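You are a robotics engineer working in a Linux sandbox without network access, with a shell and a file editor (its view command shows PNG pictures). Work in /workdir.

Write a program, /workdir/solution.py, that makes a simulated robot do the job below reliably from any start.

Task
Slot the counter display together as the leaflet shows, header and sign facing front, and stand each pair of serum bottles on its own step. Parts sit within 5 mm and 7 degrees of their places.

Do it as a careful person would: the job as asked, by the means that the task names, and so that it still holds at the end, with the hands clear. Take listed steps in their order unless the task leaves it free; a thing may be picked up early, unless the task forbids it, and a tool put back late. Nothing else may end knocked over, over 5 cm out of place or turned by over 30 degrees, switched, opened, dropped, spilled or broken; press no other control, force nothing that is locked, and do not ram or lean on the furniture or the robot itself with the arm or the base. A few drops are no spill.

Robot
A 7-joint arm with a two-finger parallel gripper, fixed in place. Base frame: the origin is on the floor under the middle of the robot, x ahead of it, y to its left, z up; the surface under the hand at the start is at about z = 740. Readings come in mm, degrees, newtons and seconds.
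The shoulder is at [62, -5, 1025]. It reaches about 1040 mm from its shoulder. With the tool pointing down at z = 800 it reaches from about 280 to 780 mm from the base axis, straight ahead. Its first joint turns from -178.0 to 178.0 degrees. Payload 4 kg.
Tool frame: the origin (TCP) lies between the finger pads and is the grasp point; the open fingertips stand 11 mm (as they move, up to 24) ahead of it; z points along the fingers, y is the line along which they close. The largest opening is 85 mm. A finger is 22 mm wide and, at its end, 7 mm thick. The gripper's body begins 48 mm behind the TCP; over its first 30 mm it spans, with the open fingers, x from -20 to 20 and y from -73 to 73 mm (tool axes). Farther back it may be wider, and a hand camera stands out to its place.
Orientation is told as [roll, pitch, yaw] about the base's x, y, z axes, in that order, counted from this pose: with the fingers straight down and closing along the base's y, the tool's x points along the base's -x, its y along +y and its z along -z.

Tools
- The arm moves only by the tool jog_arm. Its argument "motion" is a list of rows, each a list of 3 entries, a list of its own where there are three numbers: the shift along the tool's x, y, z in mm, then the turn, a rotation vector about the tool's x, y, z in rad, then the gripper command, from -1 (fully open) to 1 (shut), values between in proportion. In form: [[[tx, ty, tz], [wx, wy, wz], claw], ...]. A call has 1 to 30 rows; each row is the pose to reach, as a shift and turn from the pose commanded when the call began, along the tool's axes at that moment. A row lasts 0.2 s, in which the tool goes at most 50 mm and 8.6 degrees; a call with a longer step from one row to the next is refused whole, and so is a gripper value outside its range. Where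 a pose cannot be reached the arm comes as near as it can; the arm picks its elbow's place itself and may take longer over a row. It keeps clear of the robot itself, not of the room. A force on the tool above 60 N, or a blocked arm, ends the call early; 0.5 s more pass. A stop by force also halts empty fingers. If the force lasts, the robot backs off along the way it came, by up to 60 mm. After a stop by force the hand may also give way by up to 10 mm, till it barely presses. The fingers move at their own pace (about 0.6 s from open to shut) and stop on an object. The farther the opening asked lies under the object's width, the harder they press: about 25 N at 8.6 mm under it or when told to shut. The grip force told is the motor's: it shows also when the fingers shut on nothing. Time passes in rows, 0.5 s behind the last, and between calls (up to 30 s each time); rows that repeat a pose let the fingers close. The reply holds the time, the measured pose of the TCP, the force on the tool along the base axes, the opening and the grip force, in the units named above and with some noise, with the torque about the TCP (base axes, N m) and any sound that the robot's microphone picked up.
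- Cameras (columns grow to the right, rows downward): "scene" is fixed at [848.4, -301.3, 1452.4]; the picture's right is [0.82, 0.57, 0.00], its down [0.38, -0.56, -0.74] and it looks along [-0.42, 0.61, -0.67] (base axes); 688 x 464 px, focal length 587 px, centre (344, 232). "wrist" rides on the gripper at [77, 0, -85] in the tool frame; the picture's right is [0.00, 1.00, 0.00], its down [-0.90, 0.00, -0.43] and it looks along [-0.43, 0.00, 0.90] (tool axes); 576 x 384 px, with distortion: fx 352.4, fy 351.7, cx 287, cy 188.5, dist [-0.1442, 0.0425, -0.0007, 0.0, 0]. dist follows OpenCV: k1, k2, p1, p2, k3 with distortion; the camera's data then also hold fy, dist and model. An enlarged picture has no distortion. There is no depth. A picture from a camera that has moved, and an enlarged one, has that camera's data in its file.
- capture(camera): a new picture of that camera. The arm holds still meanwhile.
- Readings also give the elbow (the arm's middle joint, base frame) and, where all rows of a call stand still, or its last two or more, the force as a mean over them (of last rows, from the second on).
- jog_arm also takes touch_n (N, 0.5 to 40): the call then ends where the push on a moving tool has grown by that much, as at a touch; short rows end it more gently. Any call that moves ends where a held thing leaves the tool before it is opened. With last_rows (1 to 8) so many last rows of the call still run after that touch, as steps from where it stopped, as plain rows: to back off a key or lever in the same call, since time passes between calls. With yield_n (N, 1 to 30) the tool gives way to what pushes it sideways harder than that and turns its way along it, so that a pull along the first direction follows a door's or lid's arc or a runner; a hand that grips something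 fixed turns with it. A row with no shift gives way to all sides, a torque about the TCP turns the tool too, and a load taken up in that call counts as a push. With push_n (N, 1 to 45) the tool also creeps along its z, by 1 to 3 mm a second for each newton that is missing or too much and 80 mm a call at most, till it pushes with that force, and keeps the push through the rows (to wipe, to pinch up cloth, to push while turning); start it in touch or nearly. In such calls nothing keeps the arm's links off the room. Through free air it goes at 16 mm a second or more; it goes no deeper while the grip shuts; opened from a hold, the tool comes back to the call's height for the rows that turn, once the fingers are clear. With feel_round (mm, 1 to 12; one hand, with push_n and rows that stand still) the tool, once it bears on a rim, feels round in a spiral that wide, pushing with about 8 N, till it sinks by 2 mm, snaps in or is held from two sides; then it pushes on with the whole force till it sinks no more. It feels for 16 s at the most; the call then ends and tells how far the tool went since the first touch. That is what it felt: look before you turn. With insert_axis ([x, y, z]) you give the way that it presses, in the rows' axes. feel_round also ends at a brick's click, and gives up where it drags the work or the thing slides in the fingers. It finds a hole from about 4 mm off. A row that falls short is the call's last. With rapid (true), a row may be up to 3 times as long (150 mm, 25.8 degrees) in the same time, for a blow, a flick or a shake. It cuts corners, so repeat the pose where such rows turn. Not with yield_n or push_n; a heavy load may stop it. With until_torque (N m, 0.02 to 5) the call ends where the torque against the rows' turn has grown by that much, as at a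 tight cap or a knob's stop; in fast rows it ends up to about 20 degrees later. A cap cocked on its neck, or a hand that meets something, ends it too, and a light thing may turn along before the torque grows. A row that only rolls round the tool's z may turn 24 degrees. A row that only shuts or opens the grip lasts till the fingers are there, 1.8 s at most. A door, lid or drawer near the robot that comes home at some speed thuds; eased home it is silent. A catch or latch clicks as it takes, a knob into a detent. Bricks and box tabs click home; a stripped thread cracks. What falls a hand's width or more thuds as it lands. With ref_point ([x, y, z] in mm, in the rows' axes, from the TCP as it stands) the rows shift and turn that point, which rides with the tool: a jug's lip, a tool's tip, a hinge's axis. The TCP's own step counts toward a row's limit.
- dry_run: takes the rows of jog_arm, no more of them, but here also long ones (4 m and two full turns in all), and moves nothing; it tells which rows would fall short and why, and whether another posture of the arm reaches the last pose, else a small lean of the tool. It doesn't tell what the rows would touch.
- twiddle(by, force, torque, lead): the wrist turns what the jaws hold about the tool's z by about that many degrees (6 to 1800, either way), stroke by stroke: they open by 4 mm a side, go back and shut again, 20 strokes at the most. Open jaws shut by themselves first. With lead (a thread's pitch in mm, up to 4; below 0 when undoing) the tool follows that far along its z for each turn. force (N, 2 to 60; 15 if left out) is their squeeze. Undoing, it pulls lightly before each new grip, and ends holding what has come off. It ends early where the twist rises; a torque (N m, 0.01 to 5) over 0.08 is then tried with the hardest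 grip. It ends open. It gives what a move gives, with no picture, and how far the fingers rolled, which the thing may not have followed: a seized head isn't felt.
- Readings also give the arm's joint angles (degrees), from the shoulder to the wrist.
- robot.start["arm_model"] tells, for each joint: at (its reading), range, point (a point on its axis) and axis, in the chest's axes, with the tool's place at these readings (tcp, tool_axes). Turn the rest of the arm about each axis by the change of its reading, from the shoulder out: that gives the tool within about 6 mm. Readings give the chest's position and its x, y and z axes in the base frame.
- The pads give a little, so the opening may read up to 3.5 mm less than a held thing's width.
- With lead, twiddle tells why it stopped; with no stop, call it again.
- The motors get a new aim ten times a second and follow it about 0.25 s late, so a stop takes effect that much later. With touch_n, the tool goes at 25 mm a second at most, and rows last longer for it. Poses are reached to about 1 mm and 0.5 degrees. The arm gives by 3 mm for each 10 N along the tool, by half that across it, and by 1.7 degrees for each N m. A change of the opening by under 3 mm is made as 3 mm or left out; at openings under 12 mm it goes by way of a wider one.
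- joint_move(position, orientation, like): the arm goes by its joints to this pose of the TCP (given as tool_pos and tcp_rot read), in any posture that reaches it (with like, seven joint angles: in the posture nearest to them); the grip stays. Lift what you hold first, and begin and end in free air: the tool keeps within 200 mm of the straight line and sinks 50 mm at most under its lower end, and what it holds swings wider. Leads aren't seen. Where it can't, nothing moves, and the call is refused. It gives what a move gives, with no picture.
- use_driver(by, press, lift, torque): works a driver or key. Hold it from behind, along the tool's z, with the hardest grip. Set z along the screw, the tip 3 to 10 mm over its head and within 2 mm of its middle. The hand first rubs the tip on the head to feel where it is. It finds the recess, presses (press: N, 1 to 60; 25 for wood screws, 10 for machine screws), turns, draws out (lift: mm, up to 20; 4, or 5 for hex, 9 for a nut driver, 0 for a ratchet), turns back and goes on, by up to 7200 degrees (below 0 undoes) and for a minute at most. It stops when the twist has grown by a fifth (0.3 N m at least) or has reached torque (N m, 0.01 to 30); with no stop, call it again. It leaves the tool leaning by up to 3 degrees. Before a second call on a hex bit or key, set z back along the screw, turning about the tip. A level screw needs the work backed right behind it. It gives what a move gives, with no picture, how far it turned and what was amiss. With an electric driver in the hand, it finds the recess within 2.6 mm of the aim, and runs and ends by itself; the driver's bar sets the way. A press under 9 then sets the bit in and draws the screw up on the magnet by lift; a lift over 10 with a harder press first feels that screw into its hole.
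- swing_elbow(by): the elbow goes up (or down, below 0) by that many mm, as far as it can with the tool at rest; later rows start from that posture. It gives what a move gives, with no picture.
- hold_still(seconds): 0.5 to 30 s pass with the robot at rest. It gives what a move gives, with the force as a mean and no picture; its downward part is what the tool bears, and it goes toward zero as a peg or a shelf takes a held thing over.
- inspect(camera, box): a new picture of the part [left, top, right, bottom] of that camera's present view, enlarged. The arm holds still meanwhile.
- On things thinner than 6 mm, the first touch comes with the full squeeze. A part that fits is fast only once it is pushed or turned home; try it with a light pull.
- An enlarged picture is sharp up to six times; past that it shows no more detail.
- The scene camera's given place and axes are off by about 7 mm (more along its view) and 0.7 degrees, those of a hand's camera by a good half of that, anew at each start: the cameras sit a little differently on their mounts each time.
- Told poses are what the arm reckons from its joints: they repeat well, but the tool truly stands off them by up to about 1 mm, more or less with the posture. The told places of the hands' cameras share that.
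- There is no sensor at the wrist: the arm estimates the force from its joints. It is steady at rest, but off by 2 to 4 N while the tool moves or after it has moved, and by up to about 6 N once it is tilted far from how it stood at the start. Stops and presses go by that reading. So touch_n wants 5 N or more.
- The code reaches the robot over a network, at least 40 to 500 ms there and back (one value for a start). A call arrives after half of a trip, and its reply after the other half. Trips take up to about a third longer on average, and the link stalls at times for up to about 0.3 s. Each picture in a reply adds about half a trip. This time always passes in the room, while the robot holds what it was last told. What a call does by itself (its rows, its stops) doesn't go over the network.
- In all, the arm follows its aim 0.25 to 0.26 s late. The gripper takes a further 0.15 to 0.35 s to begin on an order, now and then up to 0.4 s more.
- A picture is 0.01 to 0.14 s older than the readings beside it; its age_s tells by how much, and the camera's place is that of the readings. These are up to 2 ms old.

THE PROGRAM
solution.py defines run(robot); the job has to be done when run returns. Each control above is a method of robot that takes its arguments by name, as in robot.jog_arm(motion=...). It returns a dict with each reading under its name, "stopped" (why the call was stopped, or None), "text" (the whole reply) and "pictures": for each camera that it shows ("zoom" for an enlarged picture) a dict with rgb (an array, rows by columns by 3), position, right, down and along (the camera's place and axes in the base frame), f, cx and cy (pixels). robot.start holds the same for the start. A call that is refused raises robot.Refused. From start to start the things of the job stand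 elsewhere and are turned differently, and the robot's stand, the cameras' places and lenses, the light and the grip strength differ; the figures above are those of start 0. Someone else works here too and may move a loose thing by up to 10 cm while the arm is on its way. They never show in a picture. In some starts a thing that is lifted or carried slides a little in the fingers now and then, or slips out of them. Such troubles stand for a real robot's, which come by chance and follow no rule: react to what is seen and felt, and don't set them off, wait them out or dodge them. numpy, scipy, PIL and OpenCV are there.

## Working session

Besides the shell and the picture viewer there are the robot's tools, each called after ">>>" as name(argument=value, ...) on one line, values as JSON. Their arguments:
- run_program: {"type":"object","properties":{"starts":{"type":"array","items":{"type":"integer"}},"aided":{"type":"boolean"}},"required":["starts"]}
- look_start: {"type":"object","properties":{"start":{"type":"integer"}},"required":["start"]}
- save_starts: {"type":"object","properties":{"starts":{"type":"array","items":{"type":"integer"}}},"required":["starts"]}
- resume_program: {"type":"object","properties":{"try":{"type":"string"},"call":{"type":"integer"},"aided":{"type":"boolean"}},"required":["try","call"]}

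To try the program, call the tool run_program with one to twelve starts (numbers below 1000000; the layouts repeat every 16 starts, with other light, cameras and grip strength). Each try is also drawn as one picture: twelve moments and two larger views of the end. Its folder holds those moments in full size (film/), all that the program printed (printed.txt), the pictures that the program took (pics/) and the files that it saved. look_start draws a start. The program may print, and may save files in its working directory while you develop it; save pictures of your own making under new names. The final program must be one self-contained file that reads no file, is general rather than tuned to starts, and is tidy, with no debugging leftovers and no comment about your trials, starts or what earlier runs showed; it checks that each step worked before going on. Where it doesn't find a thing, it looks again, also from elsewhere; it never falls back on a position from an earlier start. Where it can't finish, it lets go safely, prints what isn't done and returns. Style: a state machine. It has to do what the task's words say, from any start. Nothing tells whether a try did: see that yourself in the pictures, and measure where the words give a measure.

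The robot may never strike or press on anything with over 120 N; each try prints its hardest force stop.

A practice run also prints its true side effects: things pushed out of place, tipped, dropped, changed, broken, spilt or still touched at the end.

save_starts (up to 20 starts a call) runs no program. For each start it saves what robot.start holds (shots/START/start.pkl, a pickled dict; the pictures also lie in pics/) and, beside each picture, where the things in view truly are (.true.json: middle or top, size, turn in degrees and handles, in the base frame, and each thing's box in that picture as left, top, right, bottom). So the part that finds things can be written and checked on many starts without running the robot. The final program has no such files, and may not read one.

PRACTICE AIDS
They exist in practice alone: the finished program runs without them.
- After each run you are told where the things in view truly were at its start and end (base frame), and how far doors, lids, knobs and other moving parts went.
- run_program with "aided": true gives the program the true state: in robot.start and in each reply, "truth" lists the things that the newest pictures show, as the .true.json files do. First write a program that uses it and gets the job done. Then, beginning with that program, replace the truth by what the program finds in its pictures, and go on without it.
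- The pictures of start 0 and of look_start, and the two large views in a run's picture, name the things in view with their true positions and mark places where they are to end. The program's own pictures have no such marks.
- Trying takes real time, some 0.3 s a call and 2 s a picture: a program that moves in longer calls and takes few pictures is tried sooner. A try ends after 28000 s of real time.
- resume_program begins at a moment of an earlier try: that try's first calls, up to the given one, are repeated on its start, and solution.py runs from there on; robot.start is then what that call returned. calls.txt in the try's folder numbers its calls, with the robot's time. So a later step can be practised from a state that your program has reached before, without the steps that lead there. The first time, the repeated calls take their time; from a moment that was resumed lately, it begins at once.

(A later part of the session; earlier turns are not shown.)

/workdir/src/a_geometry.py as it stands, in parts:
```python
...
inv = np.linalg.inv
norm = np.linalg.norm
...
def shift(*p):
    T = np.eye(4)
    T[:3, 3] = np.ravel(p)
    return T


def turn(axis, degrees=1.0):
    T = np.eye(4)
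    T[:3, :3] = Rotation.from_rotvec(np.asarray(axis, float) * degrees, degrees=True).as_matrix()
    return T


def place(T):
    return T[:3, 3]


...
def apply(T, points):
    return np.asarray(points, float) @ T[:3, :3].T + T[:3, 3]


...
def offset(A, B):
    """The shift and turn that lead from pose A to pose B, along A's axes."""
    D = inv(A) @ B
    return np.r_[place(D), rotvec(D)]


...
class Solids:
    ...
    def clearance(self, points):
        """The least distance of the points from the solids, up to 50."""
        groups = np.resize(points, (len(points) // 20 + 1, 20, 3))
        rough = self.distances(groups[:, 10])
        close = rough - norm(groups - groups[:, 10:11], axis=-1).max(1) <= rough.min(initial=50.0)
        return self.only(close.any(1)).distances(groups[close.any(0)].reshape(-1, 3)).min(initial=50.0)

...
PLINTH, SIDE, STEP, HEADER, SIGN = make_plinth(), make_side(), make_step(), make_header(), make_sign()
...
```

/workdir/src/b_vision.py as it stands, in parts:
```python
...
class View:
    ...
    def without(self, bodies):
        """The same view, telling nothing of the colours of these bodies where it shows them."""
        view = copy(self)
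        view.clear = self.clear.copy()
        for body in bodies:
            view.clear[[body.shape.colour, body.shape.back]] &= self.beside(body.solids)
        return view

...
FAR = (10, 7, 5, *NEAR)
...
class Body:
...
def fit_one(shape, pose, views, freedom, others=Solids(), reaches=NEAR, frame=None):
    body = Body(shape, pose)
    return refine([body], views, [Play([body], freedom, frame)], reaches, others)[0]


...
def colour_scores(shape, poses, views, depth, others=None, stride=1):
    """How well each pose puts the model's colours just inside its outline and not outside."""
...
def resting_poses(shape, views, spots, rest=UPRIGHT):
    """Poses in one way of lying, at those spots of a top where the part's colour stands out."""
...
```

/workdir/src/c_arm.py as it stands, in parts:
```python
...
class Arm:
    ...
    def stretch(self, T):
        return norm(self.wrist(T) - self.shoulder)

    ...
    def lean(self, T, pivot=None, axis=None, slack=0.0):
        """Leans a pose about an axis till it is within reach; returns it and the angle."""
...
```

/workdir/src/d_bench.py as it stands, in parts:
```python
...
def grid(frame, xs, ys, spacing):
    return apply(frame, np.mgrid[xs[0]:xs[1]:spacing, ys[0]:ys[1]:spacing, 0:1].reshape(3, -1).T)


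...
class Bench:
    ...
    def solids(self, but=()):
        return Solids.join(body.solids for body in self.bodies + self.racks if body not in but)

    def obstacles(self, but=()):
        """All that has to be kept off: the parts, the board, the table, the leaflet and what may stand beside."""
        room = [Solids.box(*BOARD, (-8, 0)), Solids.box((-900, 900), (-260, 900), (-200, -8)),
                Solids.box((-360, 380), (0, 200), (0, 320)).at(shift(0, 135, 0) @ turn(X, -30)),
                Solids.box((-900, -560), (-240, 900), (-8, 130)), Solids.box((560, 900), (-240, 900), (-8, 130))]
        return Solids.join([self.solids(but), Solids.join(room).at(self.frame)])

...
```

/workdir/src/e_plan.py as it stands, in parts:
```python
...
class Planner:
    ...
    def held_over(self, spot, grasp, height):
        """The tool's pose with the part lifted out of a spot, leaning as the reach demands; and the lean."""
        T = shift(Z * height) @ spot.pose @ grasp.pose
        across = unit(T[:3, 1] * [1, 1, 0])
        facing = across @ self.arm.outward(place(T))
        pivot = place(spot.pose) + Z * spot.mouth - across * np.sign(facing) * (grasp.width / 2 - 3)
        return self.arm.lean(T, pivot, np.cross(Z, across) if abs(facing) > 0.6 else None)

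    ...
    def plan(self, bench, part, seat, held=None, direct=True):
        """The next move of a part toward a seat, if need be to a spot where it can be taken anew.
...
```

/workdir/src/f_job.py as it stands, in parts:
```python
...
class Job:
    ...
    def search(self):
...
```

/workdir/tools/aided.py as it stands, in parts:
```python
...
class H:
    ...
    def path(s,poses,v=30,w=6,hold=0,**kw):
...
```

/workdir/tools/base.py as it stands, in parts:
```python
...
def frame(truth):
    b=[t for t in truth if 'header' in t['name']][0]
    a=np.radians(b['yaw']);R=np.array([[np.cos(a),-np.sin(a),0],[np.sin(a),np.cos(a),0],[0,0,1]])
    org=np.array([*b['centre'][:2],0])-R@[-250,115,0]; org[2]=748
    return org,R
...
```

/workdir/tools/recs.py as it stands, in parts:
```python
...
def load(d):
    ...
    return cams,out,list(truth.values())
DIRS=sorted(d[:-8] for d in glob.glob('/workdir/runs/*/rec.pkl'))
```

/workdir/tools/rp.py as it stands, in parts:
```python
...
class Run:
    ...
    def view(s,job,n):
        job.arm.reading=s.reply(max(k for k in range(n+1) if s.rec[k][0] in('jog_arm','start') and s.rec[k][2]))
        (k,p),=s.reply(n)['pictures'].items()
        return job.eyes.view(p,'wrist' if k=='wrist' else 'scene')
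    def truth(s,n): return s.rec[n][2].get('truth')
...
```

```bash
cd /workdir && cat src/a_geometry.py; cat tools/rp.py
```

```text
"""Slots a card counter display together and stands six serum bottles on its steps.

Every part is found by fitting its model to the camera pictures. A state machine
takes the parts in the leaflet's order: find, pick, carry, insert, check.
Lengths are in mm, angles in degrees, poses are 4 x 4 matrices in the base frame.
"""
from collections import Counter
from copy import copy
from dataclasses import dataclass, replace
from enum import Enum, auto
from functools import cached_property, lru_cache
from itertools import product

import cv2
import numpy as np
from scipy.ndimage import gaussian_filter
from scipy.spatial import KDTree
from scipy.spatial.transform import Rotation

# ------------------------------------------------------------------ poses

X, Y, Z = np.eye(3)
inv = np.linalg.inv
norm = np.linalg.norm


def unit(v):
    return v / np.maximum(norm(v, axis=-1, keepdims=True), 1e-9)


def shift(*p):
    T = np.eye(4)
    T[:3, 3] = np.ravel(p)
    return T


def turn(axis, degrees=1.0):
    T = np.eye(4)
    T[:3, :3] = Rotation.from_rotvec(np.asarray(axis, float) * degrees, degrees=True).as_matrix()
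    return T


def place(T):
    return T[:3, 3]


def rotvec(T):
    return Rotation.from_matrix(T[:3, :3]).as_rotvec(degrees=True)


def apply(T, points):
    return np.asarray(points, float) @ T[:3, :3].T + T[:3, 3]


def turned_about(point, axis, degrees=1.0):
    return shift(point) @ turn(axis, degrees) @ shift(-np.asarray(point))


def twist(x):
    """The pose that shifts by x[:3] and turns by the rotation vector x[3:]."""
    return shift(x[:3]) @ turn(x[3:])


def offset(A, B):
    """The shift and turn that lead from pose A to pose B, along A's axes."""
    D = inv(A) @ B
    return np.r_[place(D), rotvec(D)]


def between(A, B, share):
    return A @ twist(offset(A, B) * share)


def heading(v):
    return np.degrees(np.arctan2(v[1], v[0]))


def angle(a, b):
    return np.degrees(np.arccos(np.clip(unit(a) @ unit(b), -1, 1)))


def wrap(degrees):
    return (degrees + 180) % 360 - 180


# ------------------------------------------------------------------ solids

class Solids:
    """A set of boxes, some with rounded upright edges, for sight lines and clearances."""

    def __init__(self, poses=(), halves=(), radii=()):
        self.poses = np.reshape(poses, (-1, 4, 4)).astype(float)
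        self.halves = np.reshape(halves, (-1, 3)).astype(float)
        self.radii = np.ravel(radii).astype(float)

    @staticmethod
    def box(xs, ys, zs, radius=0.0):
        ends = np.array([xs, ys, zs], float)
        return Solids(shift(ends.mean(1)), np.ptp(ends, axis=1) / 2, radius)

    @staticmethod
    def join(sets):
        sets = [Solids(), *sets]
        return Solids(np.concatenate([s.poses for s in sets]),
                      np.concatenate([s.halves for s in sets]),
                      np.concatenate([s.radii for s in sets]))

    def at(self, T):
        return Solids(T @ self.poses, self.halves, self.radii)

    def local(self, points):
        return (points[None] - self.poses[:, None, :3, 3]) @ self.poses[:, :3, :3]

    def only(self, keep):
        return Solids(self.poses[keep], self.halves[keep], self.radii[keep])

    def near(self, centre, radius):
        return self.only(self.distances(np.array([centre]))[:, 0] < radius)

    def distances(self, points):
        """Signed distance of each point (columns) from each solid (rows)."""
        q = np.abs(self.local(points)) - self.halves[:, None]
        radii = self.radii[:, None]
        across = q[..., :2] + radii[..., None]
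        across = norm(np.maximum(across, 0), axis=-1) + np.minimum(across.max(-1), 0) - radii
        up = q[..., 2]
        outside = np.hypot(np.maximum(across, 0), np.maximum(up, 0))
        return outside + np.minimum(np.maximum(across, up), 0)

    def clearance(self, points):
        """The least distance of the points from the solids, up to 50."""
        groups = np.resize(points, (len(points) // 20 + 1, 20, 3))
        rough = self.distances(groups[:, 10])
        close = rough - norm(groups - groups[:, 10:11], axis=-1).max(1) <= rough.min(initial=50.0)
        return self.only(close.any(1)).distances(groups[close.any(0)].reshape(-1, 3)).min(initial=50.0)

    def hide(self, eye, points, grow=0.0):
        """Which of the points lie behind a solid, seen from the eye."""
        halves = (self.halves + grow - 0.3 * self.radii[:, None] * [1, 1, 0])[:, None]
        start = self.local(np.array([eye]))
        ray = self.local(points) - start
        ray[np.abs(ray) < 1e-9] = 1e-9
        a, b = (-halves - start) / ray, (halves - start) / ray
        enter, leave = np.minimum(a, b).max(-1), np.maximum(a, b).min(-1)
        return ((enter < leave) & (enter > 0) & (enter < 1)).any(0)

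    def surface(self, spacing):
        """Points spread over the faces of the solids, with neighbours following each other."""
        points = []
        for T, half, radius in zip(self.poses, self.halves, self.radii):
            axes = [np.linspace(-h, h, int(np.ceil(2 * h / spacing)) + 1) for h in half]
            grid = np.stack(np.meshgrid(*axes), -1).reshape(-1, 3)
            grid = grid[(np.abs(grid) > half - 1e-6).any(1)]
            if radius:
                grid[:, :2] *= radius / np.maximum(norm(grid[:, :2], axis=1, keepdims=True), radius)
            points.append(apply(T, grid))
        points = np.concatenate(points)
        return points[KDTree(points).indices]


# ------------------------------------------------------------------ shapes of the parts

KRAFT, CUT, TEAL, WHITE, RED, PINK, PURPLE, YELLOW = range(8)


class Shape:
    """A part's model: points along its edges, each with the face that it bounds, and solids."""

    def __init__(self, name, colour, solids, rests, twins=(np.eye(4),)):
        self.name, self.colour, self.back = name, colour, colour
        self.solids = Solids.join(solids)
        self.points = self.solids.surface(10)
        self.rests = rests                  # the turns in which it can lie on a level top
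        self.twins = twins                  # the turns that leave it looking the same
        self.round = False
        self.lookalikes = []                # changes of pose that leave it looking nearly the same
        self.proof = 0.5                    # the share of its outline that has to show
        self.band = 5.0                     # how far inside its outline its colours are looked for
        self.normal = self.outline = self.thickness = None      # of a plate
        self.rows = []

    def edge(self, a, b, left, right, both=True, spacing=4.0):
        """An edge from a to b between two faces, each given as (normal, colour)."""
        a, b = np.asarray(a, float), np.asarray(b, float)
        length = norm(b - a)
        count = max(1, round(length / spacing))
        along = (b - a) / length
        faces = [(left, right, along), (right, left, -along)]
        for (normal, colour), (other, other_colour), way in faces[:1 + both]:
            for share in (np.arange(count) + 0.5) / count:
                self.rows.append([*(a + (b - a) * share), *way, *normal, *other,
                                  colour, other_colour, length / count])

    def plate(self, outline, u, v, half, front, back, rim):
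        """An outline (anticlockwise in u, v) drawn out to both sides of its plane."""
        n = np.cross(u, v)
        corners = np.array(outline, float) @ np.array([u, v])
        self.normal, self.outline, self.thickness = n, corners, 2 * half
        ends = np.roll(corners, -1, 0)
        normals = np.cross(unit(ends - corners), n)
        rims = np.broadcast_to(rim, len(corners))
        for i, (a, b) in enumerate(zip(corners, ends)):
            facet = (normals[i], rims[i])
            self.edge(a + n * half, b + n * half, (n, front), facet)
            self.edge(b - n * half, a - n * half, (-n, back), facet)
            self.edge(a + n * half, a - n * half, facet, (normals[i - 1], rims[i - 1]))

    def lathe(self, profile, colours, sectors=24):
        """A body turned about z from a profile of (radius, z), bottom to top."""
        profile = np.array(profile, float)
        steps = unit(np.diff(profile, axis=0))

        def ray(k):
            return turn(Z, 360 * k / sectors)[:3, 0]

        def point(i, k):
            return ray(k) * profile[i, 0] + Z * profile[i, 1]

        def face(i, k):
            return ray(k + 0.5) * steps[i, 1] - Z * steps[i, 0], colours[i]

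        for k in range(sectors):
            for i in range(1, len(steps)):
                self.edge(point(i, k), point(i, k + 1), face(i, k), face(i - 1, k))
                if i < len(steps) - 1:
                    self.edge(point(i + 1, k), point(i, k), face(i, k), face(i, k - 1))

    def headings(self, rest):
        """The range of yaws over which the part looks different when it rests in this way."""
        return 360 // len(self.twins) if abs(rest[2, 2]) > 0.9 else 360

    @cached_property
    def edges(self):
        return Edges(np.array(self.rows))

    @cached_property
    def sparse_edges(self):
        """An even sample of the edges of the printed and painted faces."""
        table = self.edges.table[self.edges.colour != CUT]
        count = min(len(table), 400 if self.round else 120)
        share = table[:, 14].sum() / count
        table = table[np.searchsorted(np.cumsum(table[:, 14]), (np.arange(count) + 0.5) * share)]
        table[:, 14] = share
        return Edges(table)


class Edges:
    """Columns of a shape's table of edge points."""

    def __init__(self, table):
        self.table = table
        self.point, self.along = table[:, 0:3], table[:, 3:6]
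        self.normal, self.other = table[:, 6:9], table[:, 9:12]
        self.colour, self.other_colour = table[:, 12].astype(int), table[:, 13].astype(int)
        self.length = table[:, 14]
        self.flat = (self.normal * self.other).sum(1) < 0.9

    def showing(self, eyes):
        """Which points show as an outline or a change of colour; eyes are in the part's frame."""
        grazing = 0.1 * norm(eyes, axis=-1, keepdims=True)

        def facing(normal):
            return eyes @ normal.T > (normal * self.point).sum(1) + grazing * self.flat
        return facing(self.normal) & (~facing(self.other) | (self.colour != self.other_colour))


UPRIGHT = np.eye(4)
HALF_TURN = turn(Z, 180)
SIDE_X, SIDE_Y, SIDE_SLOT_FLOOR = 70.0, 9.3, -7.0       # in the plinth's frame
SIGN_Y, SIGN_SLOT_FLOOR = -97.8, -1.0
TREADS = [(-61.7, -21.0), (-8.7, 9.0), (44.3, 39.0)]    # y and z in a side's frame
FORK_Y, FORK_FLOOR, FORK_TOP = 79.0, 49.0, 76.0
RECESS_X, RECESS_FLOOR = 32.0, 9.0                      # in a step's frame


def notches(bottom, depth):
    """The lower outline of a part that straddles both sides, from left to right."""
    notch = [(-6.7, 0), (-3.7, 4.5), (-3.7, depth), (3.7, depth), (3.7, 4.5), (6.7, 0)]
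    return [(x + dx, bottom + dz) for x in (-SIDE_X, SIDE_X) for dx, dz in notch]


def make_plinth():
    shape = Shape("plinth", KRAFT, [Solids.box((-100, 100), (-111, 111), (-13, 13))], [UPRIGHT])
    shape.plate([(-100, -111), (100, -111), (100, 111), (-100, 111)], X, Y, 13,
                KRAFT, KRAFT, [TEAL, KRAFT, KRAFT, KRAFT])
    slots = [((x, SIDE_Y, 13), Y, 93, 6.7, 3.7, 4.0) for x in (-SIDE_X, SIDE_X)]
    for middle, axis, reach, mouth, throat, depth in slots + [((0, SIGN_Y, 13), X, 41, 4.6, 2.6, 3.0)]:
        for along in (axis, -axis):
            out = np.cross(Z, along)
            bevel = (unit(Z * (mouth - throat) - out * depth), KRAFT)
            rim, lip = middle + out * mouth, middle + out * throat - Z * depth
            end = middle + along * reach
            shape.edge(rim - along * reach, rim + along * reach, (Z, KRAFT), bevel, False)
            shape.edge(lip - along * reach, lip + along * reach, bevel, (-out, CUT), False)
            shape.edge(end + out * throat, end - out * throat, (Z, KRAFT), (-along, CUT), False, 2)
    return shape


def make_side():
    outline = [(-92, -76), (92, -76), (92, 72), (89, 76), (86, 76), (83, 72), (83, FORK_FLOOR),
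               (75, FORK_FLOOR), (75, 72), (72.3, 76), (69.5, 76), (67, 72)]
    solids = [Solids.box((-3, 3), (67, 92), (-76, FORK_FLOOR)),
              Solids.box((-3, 3), (67, 75), (FORK_FLOOR, FORK_TOP)),
              Solids.box((-3, 3), (83, 92), (FORK_FLOOR, FORK_TOP))]
    for y, z in reversed(TREADS):
        lip = y - 30.3
        outline += [(lip + 53, z), (lip + 7.5, z), (lip + 7.5, z + 6), (lip + 4.8, z + 10),
                    (lip + 2.6, z + 10), (lip, z + 6)]
        solids += [Solids.box((-3, 3), (lip, lip + 53), (-76, z)),
                   Solids.box((-3, 3), (lip + 0.7, lip + 6.8), (z, z + 9))]
    shape = Shape("side", TEAL, solids, [UPRIGHT, turn(Y, 90), turn(Y, -90)])
    shape.plate(outline, Y, Z, 3, TEAL, TEAL, CUT)
    return shape


def make_step():
    solids = [Solids.box((-92, 92), (-22, 22), (3, 15))]
    solids += [Solids.box(xs, ys, (-15, 3)) for xs in ((-92, -74), (-66, 66), (74, 92))
               for ys in ((-22, -17), (17, 22))]
    shape = Shape("step", WHITE, solids, [UPRIGHT, turn(X, 90), turn(X, 180), turn(Y, 90)], (UPRIGHT, HALF_TURN))
    shape.proof = 0.7
    shape.lookalikes = [shift(way * 2 * RECESS_X, 0, 0) for way in (1, -1)]
    wall = [(-92, -15), *notches(-15, 18), (92, -15)]
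    for T in shape.twins:
        x, y = T[:3, 0], T[:3, 1]
        foot = apply(T, [(u, -22, v) for u, v in wall])
        for a, b in zip(foot, foot[1:]):
            cut = np.cross(unit(b - a), -y), CUT
            shape.edge(a, b, (-y, WHITE), cut, False)
            shape.edge(b + y * 5, a + y * 5, (y, WHITE), cut, False)
        shape.edge(*apply(T, [(-92, -22, 15), (92, -22, 15)]), (Z, WHITE), (-y, WHITE))
        for half, top, order in ((22, 15, 1), (17, 3, -1)):
            end = apply(T, [(92, -half, -15), (92, -half, top), (92, half, top), (92, half, -15)])[::order]
            for a, b in zip(end, end[1:]):
                shape.edge(a, b, (np.cross(x, unit(b - a)), WHITE), (x, CUT), False)
        rays = [turn(Z, -a)[:3, 0] for a in np.linspace(0, 360, 33)]
        for a, b in zip(rays, rays[1:]):
            middle = x * RECESS_X + Z * 15
            shape.edge(middle + a * 14, middle + b * 14, (Z, WHITE), (-unit(a + b), CUT), False)
    return shape


def header_top(x):
    return 23.5 + 29 * np.sqrt(1 - (x / 98) ** 2)


def make_header():
    solids = [Solids.box((-x, x), (-3, 3), (low, header_top(x)))
              for x, low in ((98, -32.5), (88, 23), (66, 36), (35, 44))]
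    solids += [Solids.box(xs, (-3, 3), (-52.5, -32.5)) for xs in ((-98, -74), (-66, 66), (74, 98))]
    shape = Shape("header", TEAL, solids, [UPRIGHT, turn(X, 90), turn(X, -90)])
    shape.back = KRAFT
    arc = [(x, header_top(x)) for x in 98 * np.cos(np.linspace(0, np.pi, 25))]
    shape.plate([(-98, -52.5), *notches(-52.5, 20), (98, -52.5), *arc], X, Z, 3, KRAFT, KRAFT, CUT)
    label = np.array([(-92, -3, -26.5), (92, -3, -26.5), (92, -3, 25.5), (-92, -3, 25.5)])
    for a, b in zip(label, np.roll(label, -1, 0)):
        shape.edge(a, b, (-Y, TEAL), (-Y, KRAFT))
    return shape


def make_sign():
    shape = Shape("sign", RED, [Solids.box((-40, 40), (-2, 2), (-21, 21))],
                  [UPRIGHT, turn(X, 90), turn(X, -90)])
    shape.back, shape.band, shape.proof = WHITE, 3.0, 0.42
    shape.plate([(-40, -21), (40, -21), (40, 21), (-40, 21)], X, Z, 2, RED, WHITE, WHITE)
    return shape


def make_rack(half, gap):
    """Two rails along x that hold a plate upright."""
    rails = [(gap / 2, gap / 2 + 7.7), (-gap / 2 - 7.7, -gap / 2)]
    shape = Shape("rack", KRAFT, [Solids.box((-half, half), ys, (-6, 6)) for ys in rails], [UPRIGHT])
    for near, far in rails:
        shape.plate([(-half, near), (half, near), (half, far), (-half, far)], X, Y, 6, KRAFT, KRAFT, KRAFT)
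    return shape


def make_bottle(name, colour):
    solids = [Solids.box((-13, 13), (-13, 13), (-34, 14), 13),
              Solids.box((-9, 9), (-9, 9), (14, 34), 9)]
    spins = [turn(Z, spin) for spin in range(0, 360, 15)]
    shape = Shape(name + " bottle", colour, solids, [UPRIGHT, turn(Y, 90)], spins)
    shape.round, shape.proof = True, 0.33
    profile = [(0, -34), (11, -34), (13, -31.5), (13, -21), (13, -5), (13, 11), (12, 14),
               (9.1, 16), (9.1, 33.3), (8.4, 34), (0, 34)]
    shape.lathe(profile, [colour] * 3 + [WHITE] + [colour] * 6)
    return shape


PLINTH, SIDE, STEP, HEADER, SIGN = make_plinth(), make_side(), make_step(), make_header(), make_sign()
BOTTLES = [make_bottle("pink", PINK), make_bottle("yellow", YELLOW), make_bottle("purple", PURPLE)]
RACKS = {SIDE: make_rack(60, 6.6), HEADER: make_rack(45, 6.6), SIGN: make_rack(25, 4.6)}


# ------------------------------------------------------------------ the hand

def tip_reach(opening):
    """How far the fingertips stand ahead of the TCP at an opening."""
    return np.sqrt(57.15 ** 2 - (opening / 2 - 4.9) ** 2) - 32.0


def hand_solids(opening):
    """Fingers, linkage, body, wrist and camera in the tool frame."""
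    inner, tip = opening / 2, tip_reach(opening)
    elbow = np.array([0, 62, -66 - opening * 0.2])
    knuckle = np.array([0, inner + 20, tip - 50])
    link = shift((elbow + knuckle) / 2) @ turn(X, heading((knuckle - elbow)[1:]) - 90)
    finger = Solids.join([
        Solids.box((-11, 11), (inner, inner + 7.5), (tip - 24, tip)),
        Solids.box((-11, 11), (inner, inner + 13), (tip - 40, tip - 24)),
        Solids.box((-14, 14), (inner + 2, inner + 25), (tip - 57, tip - 40)),
        Solids(link, (14, 7, norm(knuckle - elbow) / 2 + 5), 0)])
    return Solids.join([
        finger, finger.at(HALF_TURN),
        Solids.box((-20, 20), (-inner - 14, inner + 14), (-78, -48)),
        Solids.box((-20, 20), (-52, 52), (-110, -78)),
        Solids.box((-39, 39), (-39, 39), (-140, -78), 39),
        Solids.box((-46, 46), (-46, 46), (-310, -140), 46),
        Solids.box((38, 106), (-20, 20), (-125, -75)),
        Solids.box((40, 88), (-48, 48), (-190, -145))])
"""Offline replay helpers: r=Run('013_start4'); job=r.job(call[,state]); r.view(job,call)."""
import sys,glob,pickle,types,time,os
sys.path.insert(0,'/workdir/tools'); import build
S=types.ModuleType('S'); sys.modules['S']=S; exec(compile(build.source(True),'/workdir/solution.py','exec'),S.__dict__)
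globals().update({k:v for k,v in S.__dict__.items() if not k.startswith('__')})
from PIL import Image
np.set_printoptions(suppress=True,precision=2,linewidth=170)
class Diverged(Exception): pass
class Run:
    Refused=type('Refused',(Exception,),{})
    def __init__(s,name):
        s.d=glob.glob(f'/workdir/runs/{name}*')[0] if '_' not in name else f'/workdir/runs/{name}'
        s.rec=pickle.load(open(s.d+'/calls.pkl','rb')); s.n=0
        s.snaps=pickle.load(open(s.d+'/snaps.pkl','rb')) if os.path.exists(s.d+'/snaps.pkl') else []
        fs=sorted(glob.glob(s.d+'/pics/*.png'),key=lambda f:int(os.path.basename(f).split('_')[0]))
        calls=[n for n,c in enumerate(s.rec) if n and c[2] and c[2]['pictures']]
        s.files={n:[f] for n,f in zip(calls[::-1],fs[::-1])}; s.files[0]=fs[:2]
        s.start=s.reply(0)
    def reply(s,n):
        r=dict(s.rec[n][2]); P={}
        for k,p in r['pictures'].items():
            f=[q for q in s.files.get(n,[]) if q.endswith(k+'.png')]
            P[k]={**p,'rgb':np.array(Image.open(f[0]).convert('RGB')) if f else np.full((464,688,3) if k=='scene' else (384,576,3),128,np.uint8)}
        r['pictures']=P; return r
    def take(s,kind):
        """next recorded reply of this kind; moves may be split differently"""
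        if kind=='jog_arm':
            if s.n+1<len(s.rec) and s.rec[s.n+1][0]==kind: s.n+=1
            return s.reply(max(k for k in range(s.n+1) if s.rec[k][0] in('jog_arm','start')))
        s.n+=1
        while s.rec[s.n][0]=='jog_arm': s.n+=1; s.cur.arm.reading=s.reply(s.n-1)
        if s.rec[s.n][0]!=kind: raise Diverged((s.n,kind))
        return s.reply(s.n)
    def jog_arm(s,**k): return s.take('jog_arm')
    def capture(s,**k): return s.take('capture')
    def inspect(s,**k): return s.take('inspect')
    def job(s,call=0,state=None):
        job=s.cur=Job(s); s.n=call
        if call or state: restore(job,[q for q in s.snaps if q[0]==call and state in(None,q[1])][0][2])
        return job
    def view(s,job,n):
        job.arm.reading=s.reply(max(k for k in range(n+1) if s.rec[k][0] in('jog_arm','start') and s.rec[k][2]))
        (k,p),=s.reply(n)['pictures'].items()
        return job.eyes.view(p,'wrist' if k=='wrist' else 'scene')
    def truth(s,n): return s.rec[n][2].get('truth')
def overlay(view,bodies,others=Solids(),s=1,hand=True):
    im=cv2.resize(np.clip(view.image*view.camera.gains*1.2,0,255).astype(np.uint8),None,fx=s,fy=s,interpolation=cv2.INTER_CUBIC)
    if hand:
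        cs,_=cv2.findContours(cv2.resize((~view.clear[CUT]).astype(np.uint8),None,fx=s,fy=s),cv2.RETR_LIST,cv2.CHAIN_APPROX_NONE); cv2.drawContours(im,cs,-1,(255,0,255),1)
    for b in bodies:
        m=match_edges(b.shape,b.pose,view,Solids.join([others]+[o.solids for o in bodies if o is not b]),1.2)
        if m is None: continue
        ok=(m[4]>.25)&(abs(m[2])<.5+2*m[3])
        for p,o in zip(view.project(m[0]),ok): cv2.circle(im,tuple(np.round(((p+.5)*s-.5)*16).astype(int)),14,(0,255,0) if o else (255,0,0),-1,cv2.LINE_AA,4)
    return im
def sheet(ims,cols,name='a'):
    w=max(i.shape[1] for i in ims);h=max(i.shape[0] for i in ims); M=Image.new('RGB',(w*cols,h*((len(ims)+cols-1)//cols)))
    for k,i in enumerate(ims): M.paste(Image.fromarray(i),(w*(k%cols),h*(k//cols)))
    M.save(f'/workdir/view/{name}.png')
```

```bash
cd /workdir && cat tools/build.py | head -120; cat tools/lg.py; sed -n '/12[0-9] /,$p' runs/030_start220/printed.txt | head -40 | cut -c1-200
```

```text
"""build.py [dev] [RUN:CALL[:STATE] ...]: dev adds the hook; RUN:CALL embeds snapshots for resume_program."""
import sys,re,glob,pickle,zlib,base64,os
def source(dev):
    out=''
    for p in sorted(glob.glob('/workdir/src/[a-f]_*.py'))+['/workdir/tools/devhook.py']*dev:
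        s=re.sub(r'\Afrom [a-z]_\w+ import \*\n\n\n','',open(p).read())
        out+=(s if not out else '\n\n'+s)
    return out
if __name__=='__main__':
    out=source(len(sys.argv)>1); cases=[]
    for a in sys.argv[2:]:
        run,call,*st=a.split(':'); d=f'/workdir/runs/{run}'; rec=pickle.load(open(d+'/calls.pkl','rb'))
        s=[s for s in pickle.load(open(d+'/snaps.pkl','rb')) if s[0]==int(call)][0]
        pos=[c[2]['tool_pos'] for c in rec[:s[0]+1] if c[2] and 'tool_pos' in c[2]][-1]
        cases.append((rec[0][2],s[0],st[0] if st else s[1],s[2],pos))
    if cases: out=out.replace('RESUME=None','RESUME=%r'%base64.b64encode(zlib.compress(pickle.dumps(cases))))
    if os.environ.get('UNTIL'): out=out.replace('UNTIL=None','UNTIL=%r'%os.environ['UNTIL'])
    if os.environ.get('DROP'): out=out.replace('DROP=None','DROP=%s'%os.environ['DROP'])
    open('/workdir/solution.py','w').write(out)
"""lg.py RUNPREFIX: only the unusual lines of each log, and the end state against the truth."""
import sys,glob,re,pickle,numpy as np
NORMAL={'survey>choose','choose>approach','approach>grasp','grasp>carry','grasp>lift','aim>insert','insert>release','verify>choose','choose>review','review>stop'}
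for d in sorted(glob.glob(f'/workdir/runs/{sys.argv[1]}*'),key=lambda d:int(d.split('start')[1])):
    L=open(d+'/log.txt').read().split('\n'); print('==',d.split('/')[-1],'layout',int(d.split('start')[1])%16,L[-2].split()[1] if len(L)>1 and len(L[-2].split())>1 else '',open(d+'/printed.txt').read().strip()[:200])
    seat=''; n=0
    for l in L:
        w=l.split()
        if not w: continue
        m=re.search(r'choose>approach (.*?) cost',l)
        if m: seat=m.group(1)
        odd=len(w)<3 or w[2] not in NORMAL or "missing ['" in l or "to ''" in l
        m=re.search(r'slip\(([^)]*)\)',l)
        if m and max(map(abs,map(float,m.group(1).split())))>3.5: odd=True
        m=re.search(r'misfit\(([^)]*)\) ([\d.]+)',l)
        if m and (np.linalg.norm(list(map(float,m.group(1).split())))>3 or float(m.group(2))>3): odd=True
        m=re.search(r'fit (\d+)/([\d.]+)',l)
        if m and float(m.group(2))<(.4 if 'bottle' in seat else .55): odd=True
        if odd:
            n+=1
            if n<=int(sys.argv[2] if len(sys.argv)>2 else 14): print('  ',seat[:12].ljust(12),l[:175])
    try:
        rec=pickle.load(open(d+'/calls.pkl','rb')); T=[c[2]['truth'] for c in rec if c[2] and c[2].get('truth') and any('plinth' in t['name'] for t in c[2]['truth'])][-1]
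        pl=[t for t in T if 'plinth' in t['name']][0]; yk=[k for k in pl if k.startswith(('turn','yaw'))][0]; a=np.radians(pl[yk]); R=np.array([[np.cos(a),np.sin(a),0],[-np.sin(a),np.cos(a),0],[0,0,1]])
        W=[('side',x,9.3,69) for x in(70,-70)]+[('step',0,-52.3+53*k,46+30*k) for k in range(3)]+[('header',0,88.5,151),('sign',0,-97.7,20)]+[('bottle',x,-52.3+53*k,89+30*k) for k in range(3) for x in(32,-32)]
        E=[]
        for nm,*p in W:
            c=[(np.linalg.norm(R@(np.array(t['centre'])-pl['centre'])-p),t) for t in T if nm in t['name']]
            e,t=min(c,key=lambda c:c[0],default=(99,dict(tilt=0,**{yk:pl[yk]}))); y=0 if nm=='bottle' else abs((t[yk]-pl[yk]+180)%360-180); y=min(y,180-y) if nm=='step' else y
            E.append((nm,e,max(t['tilt'],y)))
        print('   END worst mm %s %.1f, deg %s %.0f'%(*max(E,key=lambda e:e[1])[:2],*max(E,key=lambda e:e[2])[::2]))
    except Exception as e: print('   END ?',repr(e))
```

```bash
cd /workdir && cat tools/devhook.py; awk '$1>=118' runs/030_start220/log.txt | head -20 | cut -c1-220
```

```text
import pickle as _pk, time as _tm, traceback as _tb, io as _io, base64 as _b64, zlib as _zl
_SHAPES={s.name:s for s in [PLINTH,SIDE,STEP,HEADER,SIGN,*BOTTLES,RACKS[SIDE]]}
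class _P(_pk.Pickler):
    def persistent_id(s,o):
        if isinstance(o,Shape): return ('shape',o.name)
        if isinstance(o,Spot):
            for k,q in enumerate(SEATS):
                if q is o: return ('seat',k)
        if isinstance(o,type) and globals().get(o.__name__) is o and o.__module__==Job.__module__: return ('cls',o.__name__)
class _U(_pk.Unpickler):
    def persistent_load(s,p): return _SHAPES[p[1]] if p[0]=='shape' else SEATS[p[1]] if p[0]=='seat' else globals()[p[1]]
def snapshot(job):
    d={k:v for k,v in job.__dict__.items() if k not in('robot','arm','eyes','planner','state') and not callable(v)}
    f=_io.BytesIO(); _P(f).dump((d,{k:c.__dict__ for k,c in job.eyes.cameras.items()},job.arm.claw,{k:v for k,v in job.arm.reading.items() if k not in('pictures','truth','text')})); return f.getvalue()
def restore(job,blob):
    d,cams,claw,reading=_U(_io.BytesIO(blob)).load(); job.__dict__.update(d)
    if job.bench and isinstance(job.bench.racks,Solids):
        b=job.bench; parts=b.parts; b.racks=[]; b.parts=[h for k,h in enumerate(b.homes) if h.shape is not HEADER or abs(h.pose[:3,0]@b.frame[:3,0])>.9]; b.note_homes(); b.parts=parts; b.refusals=set(); job.clues=[]
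    job.__dict__.setdefault('in_doubt',False)
    if job.bench:
        job.bench.__dict__.setdefault('traces',[])
        for r,h in zip(job.bench.racks,[h for h in job.bench.homes if h.shape in RACKS]): r.shape=RACKS[h.shape]
    job.arm.claw=claw; job.arm.reading=reading
    for k,c in cams.items(): job.eyes.cameras[k].__dict__.update(c)
class _Spy:
    def __init__(s,robot,log,start=None):
        s.r=robot; s.start=start or robot.start; s.Refused=robot.Refused; s.rec=[('start',{},s.strip(s.start))]; s.log=log; s.truth=robot.start.get('truth',[]); s.clock=0; s.snaps=[]
    def strip(s,r): return {**r,'pictures':{k:{a:b for a,b in p.items() if a!='rgb'} for k,p in r.get('pictures',{}).items()}}
    def __getattr__(s,n):
        def f(**k):
            try: r=getattr(s.r,n)(**k)
            except s.Refused as e: s.log('   REFUSED',e); s.rec.append((n,k,None)); raise
            s.rec.append((n,k,s.strip(r))); s.clock=r.get('clock',s.clock)
            if r.get('truth'): s.truth=r['truth']
            ex=[l for l in r['text'].split('\n') if l.startswith('heard')]
            if r['stopped'] and not (k.get('touch_n')==TOUCH and 'as much as was ask' in r['stopped']) or ex: s.log('   !',len(s.rec)-1,str(r['stopped'])[:70],ex,'F',r.get('ft_force'),'w',r.get('width'))
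            return r
        return f
def instrument(job,spy,log):
    f1=lambda v:'('+' '.join(f'{x:.1f}' for x in np.ravel(v))+')'
    def terr(b):
        T=[t for t in spy.truth if b.shape.name.split()[-1] in t['name']]
        if not T: return ''
        t=min(T,key=lambda t:norm(t['centre']-place(b.pose))); R=turn(Z,45)[:3,:3]
        return f" err{f1(R@(place(b.pose)-t['centre']))} tilt {angle(b.pose[:3,2],Z):.0f}/{t['tilt']}"
    last={}
    fu=Bench.follow_up
    def follow_up(self,*a,**k):
        last['fits']=fu(self,*a,**k); return last['fits']
    Bench.follow_up=follow_up
    def wrap_(name):
        h=getattr(job,name)
        def g():
            t=_tm.process_time(); n0=len(spy.rec)-1; h0=job.held; nxt=None
            spy.snaps.append((n0,name,snapshot(job)))
            if UNTIL and name=='approach' and job.seat.name.endswith(tuple(UNTIL.split(','))) and job.bench.at_home(job.plan.part): return State.STOP
            try:
                if name=='carry': forced_drop(job,log)
                nxt=h(); return nxt
            finally:
                x=''; b=job.bench; p=job.plan
                try:
                    fs=lambda q: f" fit {last['fits'][q].seen:.0f}/{last['fits'][q].support:.2f}"
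                    if name in('survey','search','review') and b: x='missing '+str([s.name for s in b.missing()])+' '+' '.join(f"{q.shape.name[:4]}{f1(apply(inv(b.frame),place(q.pose)))}t{angle(q.pose[:3,2],Z):.0f}" for q in b.parts if name=='search' and (not any(b.occupant(s) is q for s in SEATS)) and not any(norm(place(q.pose)-place(hm.pose))<4 for hm in b.homes))+terr(b.plinth)
                    if name=='choose' and nxt is State.APPROACH: x=f"{job.seat.name} cost {p.cost:.1f} to '{p.target.name}' lean {job.planner.held_over(p.source,p.grasp,p.source.depth)[1]} {job.planner.held_over(p.target,p.grasp,p.target.depth)[1]} tilt {angle((p.source.pose@p.grasp.pose)[:3,2],-Z):.0f} {angle((p.target.pose@p.grasp.pose)[:3,2],-Z):.0f} w{p.grasp.width}{'s'*p.grasp.skims}"+('' if p.target.name else f" at{f1(apply(inv(b.frame),place(p.target.pose)))}t{angle(p.target.pose[:3,2],Z):.0f}")
                    if name=='approach': x=fs(p.part)+terr(p.part)
                    if name=='grasp': x=f'w {job.arm.width}'
                    if name=='aim' and job.held: x=f"slip{f1(offset(np.eye(4),inv(job.held.pose)@h0.pose))}"+fs(p.part)+terr(p.part)+' | base'+fs(b.plinth)+terr(b.plinth)
                    if name=='insert' and job.held: x=f"stops {[round(float(c[2]['tool_pos'][2]-place(job.planner.held_over(p.target,job.held,0)[0])[2]),1) for c in spy.rec[n0+1:] if c[2] and c[2]['stopped']]} left {place(job.arm.pose)[2]-place(job.planner.held_over(p.target,job.held,0)[0])[2]:.1f} F{f1(job.arm.reading['ft_force'])} probes {len(job.probes)}"
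                    if name=='verify': m=misfit(p.part.shape,p.part.pose,b.seat_pose(job.seat) if p.target.name else p.target.pose); x=f"misfit{f1(m[0])} {m[1]:.1f}"+fs(p.part)+terr(p.part)
                except Exception as e: x='logerr '+repr(e)
                if name not in('carry','release','lift') or nxt is None: log(f"{n0} {spy.clock:.0f}s {name}>{nxt.name.lower() if nxt else 'EXC'} {x}"+(f" cpu{_tm.process_time()-t:.0f}" if _tm.process_time()-t>8 else ''))
        setattr(job,name,g)
    for s in State:
        if s is not State.STOP: wrap_(s.name.lower())
DROP=None
def forced_drop(job,log):
    """DROP = (salt, {word: chance}): lets go part way along the route, once a seat."""
    if not DROP or job.counts['forced '+job.seat.name]: return
    job.counts['forced '+job.seat.name]+=1
    rng=np.random.default_rng([DROP[0],SEATS.index(job.seat),int(abs(job.robot.start['tool_pos'][0])*10)])
    if rng.random()>max([p for w,p in DROP[1].items() if w in job.seat.name],default=0): return
    t=job.plan.target; pts=np.r_[hand_points(round(job.arm.width)),apply(inv(job.held.pose),job.plan.part.shape.points)]
    poses,rooms=job.planner.route(job.planner.held_over(t,job.held,t.depth+HOVER)[0],pts,job.bench.obstacles())
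    share=rng.random()**1.3; n=max(1,int(share*len(poses))); job.move(poses[:n],np.clip(rooms[:n]/35,.3,.8))
    log(f'   DROP {job.seat.name} share {share:.2f} at',np.round(apply(inv(job.bench.frame),place(job.arm.pose@inv(job.held.pose)))))
    job.arm.grip(job.held.width+6); job.held=None; raise Interrupted
def blank(start):
    for k,p in start['pictures'].items(): p['rgb']=np.full((464,688,3) if k=='scene' else (384,576,3),128,np.uint8)
    return start
RESUME=None
UNTIL=None
def run(robot):
    out=open('log.txt','w')
    def log(*a): print(*a,file=out,flush=True)
    start=None
    if RESUME: start,n0,name,blob,_=min(_pk.loads(_zl.decompress(_b64.b64decode(RESUME))),key=lambda c:norm(np.array(c[4])-robot.start['tool_pos'])); blank(start)
    spy=_Spy(robot,log,start)
    try:
        job=Job(spy)
        if RESUME:
            restore(job,blob); spy.rec+=[('skip',{},None)]*n0; job.state=State[name.upper()]
        instrument(job,spy,log); job.run()
    except Exception: log(_tb.format_exc()); print('crash')
    finally: _pk.dump(spy.rec,open('calls.pkl','wb')); _pk.dump(spy.snaps,open('snaps.pkl','wb'))
119 187s verify>choose misfit(0.3 1.2 1.4) 0.3 fit 997/0.98 err(-1.7 1.2 -0.8) tilt 0/0
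121 187s choose>approach top step cost 5.1 to 'top step' lean 7.25 1.0 tilt 10 10 w44
121 194s approach>grasp  fit 1085/0.99 err(-1.4 1.7 -0.3) tilt 0/0
125 209s grasp>EXC w 61.6
134 213s recover>search 
136 256s search>choose missing ['step']  err(-1.0 1.5 -0.8) tilt 0/0 cpu44
155 256s choose>search 
155 326s search>choose missing ['step']  err(-1.1 1.4 -0.7) tilt 0/0 cpu39
174 326s choose>search 
174 392s search>choose missing ['step']  err(-1.1 1.5 -1.0) tilt 0/0 cpu36
193 392s choose>search 
193 454s search>choose missing ['step']  err(-1.1 1.4 -0.7) tilt 0/0 cpu38
212 454s choose>EXC 
```

```bash
cd /workdir && cat > /tmp/a1.py <<'E'
from rp import *
r=Run('030_start220')
for n in range(121,137):
    k,a,rep=r.rec[n]
    if rep is None: continue
    st=[(t['centre'],t.get('turn',t.get('yaw'))) for t in rep.get('truth',[]) or [] if 'step' in t['name'] and t['centre'][2]<790]
    print(n,k,len(a.get('motion',[])),a.get('touch_n'),rep.get('clock'),rep.get('tool_pos'),rep.get('tcp_rot'),rep.get('width'),rep.get('ft_force'),str(rep['stopped'])[:60],st)
job=r.job(136,'search')
b=job.bench
T=[t for t in r.truth(154) if 'step' in t['name']]
print(T)
for t in T: print(apply(inv(b.frame),t['centre']))
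E
PYTHONPATH=tools python /tmp/a1.py 2>&1 | cut -c1-330
```

```text
Traceback (most recent call last):
  File "/tmp/a1.py", line 1, in <module>
    from rp import *
  File "/workdir/tools/rp.py", line 4, in <module>
    S=types.ModuleType('S'); sys.modules['S']=S; exec(compile(build.source(True),'/workdir/solution.py','exec'),S.__dict__)
                                                 ~~~~^^^^^^^^^^^^^^^^^^^^^^^^^^^^^^^^^^^^^^^^^^^^^^^^^^^^^^^^^^^^^^^^^^^^^^
  File "/workdir/solution.py", line 14, in <module>
    import cv2
ModuleNotFoundError: No module named 'cv2'
```

```bash
cd /workdir && echo "PP=$PYTHONPATH"; which python; PYTHONPATH=tools:$PYTHONPATH python /tmp/a1.py 2>&1 | cut -c1-330
```

```text
/bin/python
121 inspect 0 None None None None None None None [([818.0, 252.0, 763.0], -45.0)]
122 jog_arm 4 None 190.4 [593.4, 385.8, 899.4] [-0.4, 0.0, 134.5] 62.0 [-1.5, -0.4, 0.0] None [([818.0, 252.0, 763.0], -45.0)]
123 jog_arm 11 None 193.7 [784.1, 273.3, 830.6] [-8.0, 10.0, 133.5] 62.0 [1.3, -0.2, 0.1] None [([818.0, 252.0, 763.0], -45.0)]
124 capture 0 None None None None None None None [([818.0, 252.0, 763.0], -45.0)]
125 inspect 0 None None None None None None None [([818.0, 252.0, 763.0], -45.0)]
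126 jog_arm 1 None 195.5 [785.7, 272.7, 818.9] [-7.4, 9.7, 134.1] 62.0 [0.3, -0.3, -1.5] None [([818.0, 252.0, 763.0], -45.0)]
127 jog_arm 3 18.0 197.7 [796.0, 275.5, 792.1] [-8.2, 10.2, 133.6] 62.9 [-1.9, -0.1, 6.6] None [([859.0, 234.0, 765.0], -44.0)]
128 jog_arm 1 None 198.8 [796.4, 275.3, 790.7] [-8.6, 10.4, 133.6] 64.0 [-0.9, 2.8, 11.0] None [([858.0, 233.0, 763.0], -44.0)]
129 jog_arm 1 None 199.8 [796.6, 275.2, 790.3] [-8.4, 10.0, 133.7] 64.8 [0.2, 4.9, 16.6] None [([858.0, 233.0, 763.0], -44.0)]
130 jog_arm 1 None 201.4 [795.3, 273.9, 790.3] [-8.4, 10.2, 133.8] 65.7 [0.8, 6.1, 21.0] None [([858.0, 233.0, 763.0], -44.0)]
131 jog_arm 1 None 202.8 [799.1, 276.5, 790.6] [-8.9, 10.2, 133.7] 63.1 [-0.7, -0.7, 3.5] stopped in row 1: the arm was blocked (hand on something out [([859.0, 232.0, 764.0], -45.0)]
132 jog_arm 4 None 205.5 [802.3, 276.8, 802.0] [-9.5, 10.3, 133.6] 0.0 [-0.1, -0.6, 12.9] None [([871.0, 239.0, 763.0], -48.0)]
133 jog_arm 4 None 208.1 [802.9, 277.1, 801.7] [-9.6, 10.2, 133.6] 61.6 [-0.1, -1.4, 0.4] None [([871.0, 240.0, 763.0], -49.0)]
134 jog_arm 3 None 209.4 [786.8, 276.7, 836.3] [-8.4, 10.3, 133.8] 61.6 [-0.4, 0.6, -0.2] None [([871.0, 240.0, 763.0], -49.0)]
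135 jog_arm 3 None 210.7 [787.2, 276.5, 836.4] [-8.4, 10.3, 133.8] 61.6 [-0.6, 0.0, 0.0] None [([871.0, 240.0, 763.0], -49.0)]
136 jog_arm 3 18.0 212.6 [787.2, 276.4, 867.1] [-8.9, 10.5, 133.7] 61.6 [-0.7, -1.1, 0.1] None [([871.0, 240.0, 763.0], -49.0)]
[{'name': 'display step', 'centre': [871.0, 240.0, 763.0], 'size': [184.0, 44.0, 30.0], 'yaw': -49.0, 'tilt': 0, 'foot_top_z': [748.0, 778.0]}, {'name': 'display step', 'centre': [595.0, 385.0, 837.0], 'size': [184.0, 44.0, 30.0], 'yaw': -45.0, 'tilt': 0, 'foot_top_z': [822.0, 852.0]}, {'name': 'display step', 'centre': [557.0, 
[297.65  95.99  15.85]
[-0.21  3.91 89.85]
[ -1.02 -49.12  59.85]
```

```bash
cd /workdir && cat > tools/jumps.py <<'E'
"""jumps.py: where things moved by themselves in aided runs, and in which state the program was."""
import glob,pickle,os,numpy as np
for d in sorted(glob.glob('/workdir/runs/*')):
    if not os.path.exists(d+'/calls.pkl') or not os.path.exists(d+'/snaps.pkl'): continue
    rec=pickle.load(open(d+'/calls.pkl','rb')); sn=pickle.load(open(d+'/snaps.pkl','rb')); prev=None
    for n,(k,a,r) in enumerate(rec):
        if not r or not r.get('truth') or 'tool_pos' not in r: continue
        T=r['truth']; st=[s[1] for s in sn if s[0]<n]; st=st[-1] if st else '?'
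        if prev and st in('approach','grasp','survey','choose','carry','aim','insert'):
            for t in T:
                same=[q for q in prev if q['name']==t['name']]; now=[q for q in T if q['name']==t['name']]
                if len(same)!=len(now) or not same: continue
                q=min(same,key=lambda q:np.linalg.norm(np.subtract(q['centre'],t['centre'])))
                dd=np.subtract(t['centre'],q['centre']); far=np.linalg.norm(np.subtract(t['centre'],r['tool_pos']))
                if np.linalg.norm(dd[:2])>12 and abs(dd[2])<4 and t['tilt']<8 and (st in('approach','survey') or st=='grasp' and r['width']>8 or far>200):
                    print(os.path.basename(d),n,st,t['name'],dd,'hand dist before %.0f after %.0f'%(np.linalg.norm(np.subtract(q['centre'],pp)),np.linalg.norm(np.subtract(q['centre'],r['tool_pos']))))
        prev=T; pp=r['tool_pos']
E
PYTHONPATH=tools:$PYTHONPATH python tools/jumps.py | cut -c1-150 | tail -50
```

```text
013_start101 87 approach display step [-16. -20.   0.] hand dist before 278 after 67
013_start106 111 grasp display step [-66. -35.   0.] hand dist before 94 after 86
016_start113 114 approach display step [-26. -39.   0.] hand dist before 298 after 65
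030_start220 127 grasp display step [ 41. -18.   2.] hand dist before 68 after 43
```

```bash
cd /workdir && cat > /tmp/a2.py <<'E'
from rp import *
r=Run('030_start220')
job=r.job(125,'grasp'); plan=job.plan
T=job.planner.held_over(plan.source,plan.grasp,0)[0]
print(place(T), place(job.arm.lean(T@shift(0,0,-4))[0]), job.arm.stretch(T), job.arm.span)
print(r.rec[127][1]['motion'], r.rec[127][2]['text'][:600])
job=r.job(136,'search'); b=job.bench
views=[r.view(job,n) for n in range(137,156) if r.rec[n][0] in('capture','inspect')]
print(len(views))
P=shift(871,240,763)@turn(Z,-49)
P=shift(b.frame[:3,:3]@[-1,1.5,-.8])@P
f=fit_one(STEP,P,views,(2,)*6,b.solids(),FAR[1:]); print(f.seen,f.support,f.least,offset(P,f.pose))
part=Body(STEP,f.pose)
print(b.obstacles().clearance(part.points),b.obstacles([b.plinth]).clearance(part.points))
masked=[v.without(b.bodies+b.racks) for v in views]
spots=grid(b.frame,(-520,520),(-260,200),7)
poses=resting_poses(STEP,masked,spots); d=norm(poses[:,:3,3]-place(P),axis=1); print(len(poses),d.min())
fits=search(STEP,masked,poses,b.solids(),True,5,1)
for f in fits: print(apply(inv(b.frame),place(f.pose)),f.seen,f.support,f.least)
sc=colour_scores(STEP,np.array([P]+[f.pose for f in fits]),masked,5); print(sc)
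E
PYTHONPATH=tools:$PYTHONPATH python /tmp/a2.py 2>&1 | cut -c1-700
```

```text
[794.88 271.86 780.38] [794.02 272.   784.28] 727.7639814256934 728.0774142842105
[[[0.12308738796599528, -0.30445029475561114, 11.86688865163319], [0.0005928157270715987, 0.0026183830195518217, 0.0020436589648279214], -0.45882352941176463], [[0.24617477593187687, -0.6089005895108812, 23.733777303266265], [0.0011856314541431566, 0.005236766039103572, 0.00408731792965589], -0.45882352941176463], [[0.36926216389764477, -0.9133508842664924, 35.60066595489923], [0.0017784471812147128, 0.007855149058655354, 0.006130976894483859], -0.45882352941176463]] clock: 197.7
tool_pos: [796.0, 275.5, 792.1]
tcp_rot: [-8.2, 10.2, 133.6]
ft_force: [-1.9, -0.1, 6.6]
wrist_torque: [0.18, -0.25, 0.33]
width: 62.9
grasp_force: 3.2
joint angles: [24.6, 77.8, 13.6, 15.9, -6.9, 75.3, -67.5]
elbow: [435.8, 166.0, 1113.0]
joints allow a turn about the tool's z of: [110.0, -240.0]
chest position: [-0.1, -0.1, 1024.7]
chest axes: [[1.0, 0.0, 0.0002], [0.0, 1.0, 0.0001], [-0.0002, -0.0001, 1.0]]
11
2459.895289224895 0.9724189487504705 0.9806904773228274 [-0.23 -0.03  0.19  0.3  -0.01  0.39]
-5.610891690377783 -5.610891690377783
45000 2.400532381066429
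[-149.9  -224.98    9.16] 4679.297437162157 0.46341723644018984 0.04229304282695969
[-161.43 -224.97    9.13] 4617.512026184595 0.46446299664587126 0.053434171149473714
[-169.83 -224.96    9.21] 4595.732525091023 0.4575287747367194 0.02752433138549638
[-204.47 -224.95    9.17] 4400.158686593585 0.45684495871658215 0.055831531568883846
[-242.83 -224.99    9.43] 4091.1043613381007 0.4525823326615537 0.0568980459879844
[-443.12  951.72  906.92  905.7   887.8   980.31]
```

```bash
cd /workdir && sed -i 's/^P=shift(871,240,763)@turn(Z,-49)/b.parts.remove(job.plan.part); P=shift(871,240,763)@turn(Z,-49)/' /tmp/a2.py && PYTHONPATH=tools:$PYTHONPATH python /tmp/a2.py 2>&1 | tail -10| cut -c1-700
```

```text
11
3515.260131807548 0.9773049786668729 0.9862317522335247 [-0.21 -0.04  0.2   0.32 -0.01  0.41]
0.11059997317575831 0.11059997317575831
45000 7.85250850890224
[-149.9  -224.98    9.16] 4679.297437162157 0.46341723644018984 0.04229304282695969
[-161.43 -224.97    9.13] 4617.512026184595 0.46446299664587126 0.053434171149473714
[-169.83 -224.96    9.21] 4595.732525091023 0.4575287747367194 0.02752433138549638
[-204.47 -224.95    9.17] 4400.158686593585 0.45684495871658215 0.055831531568883846
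[-242.83 -224.99    9.43] 4091.1043613381007 0.4525823326615537 0.0568980459879844
[397.66 951.72 906.92 905.7  887.8  980.31]
```

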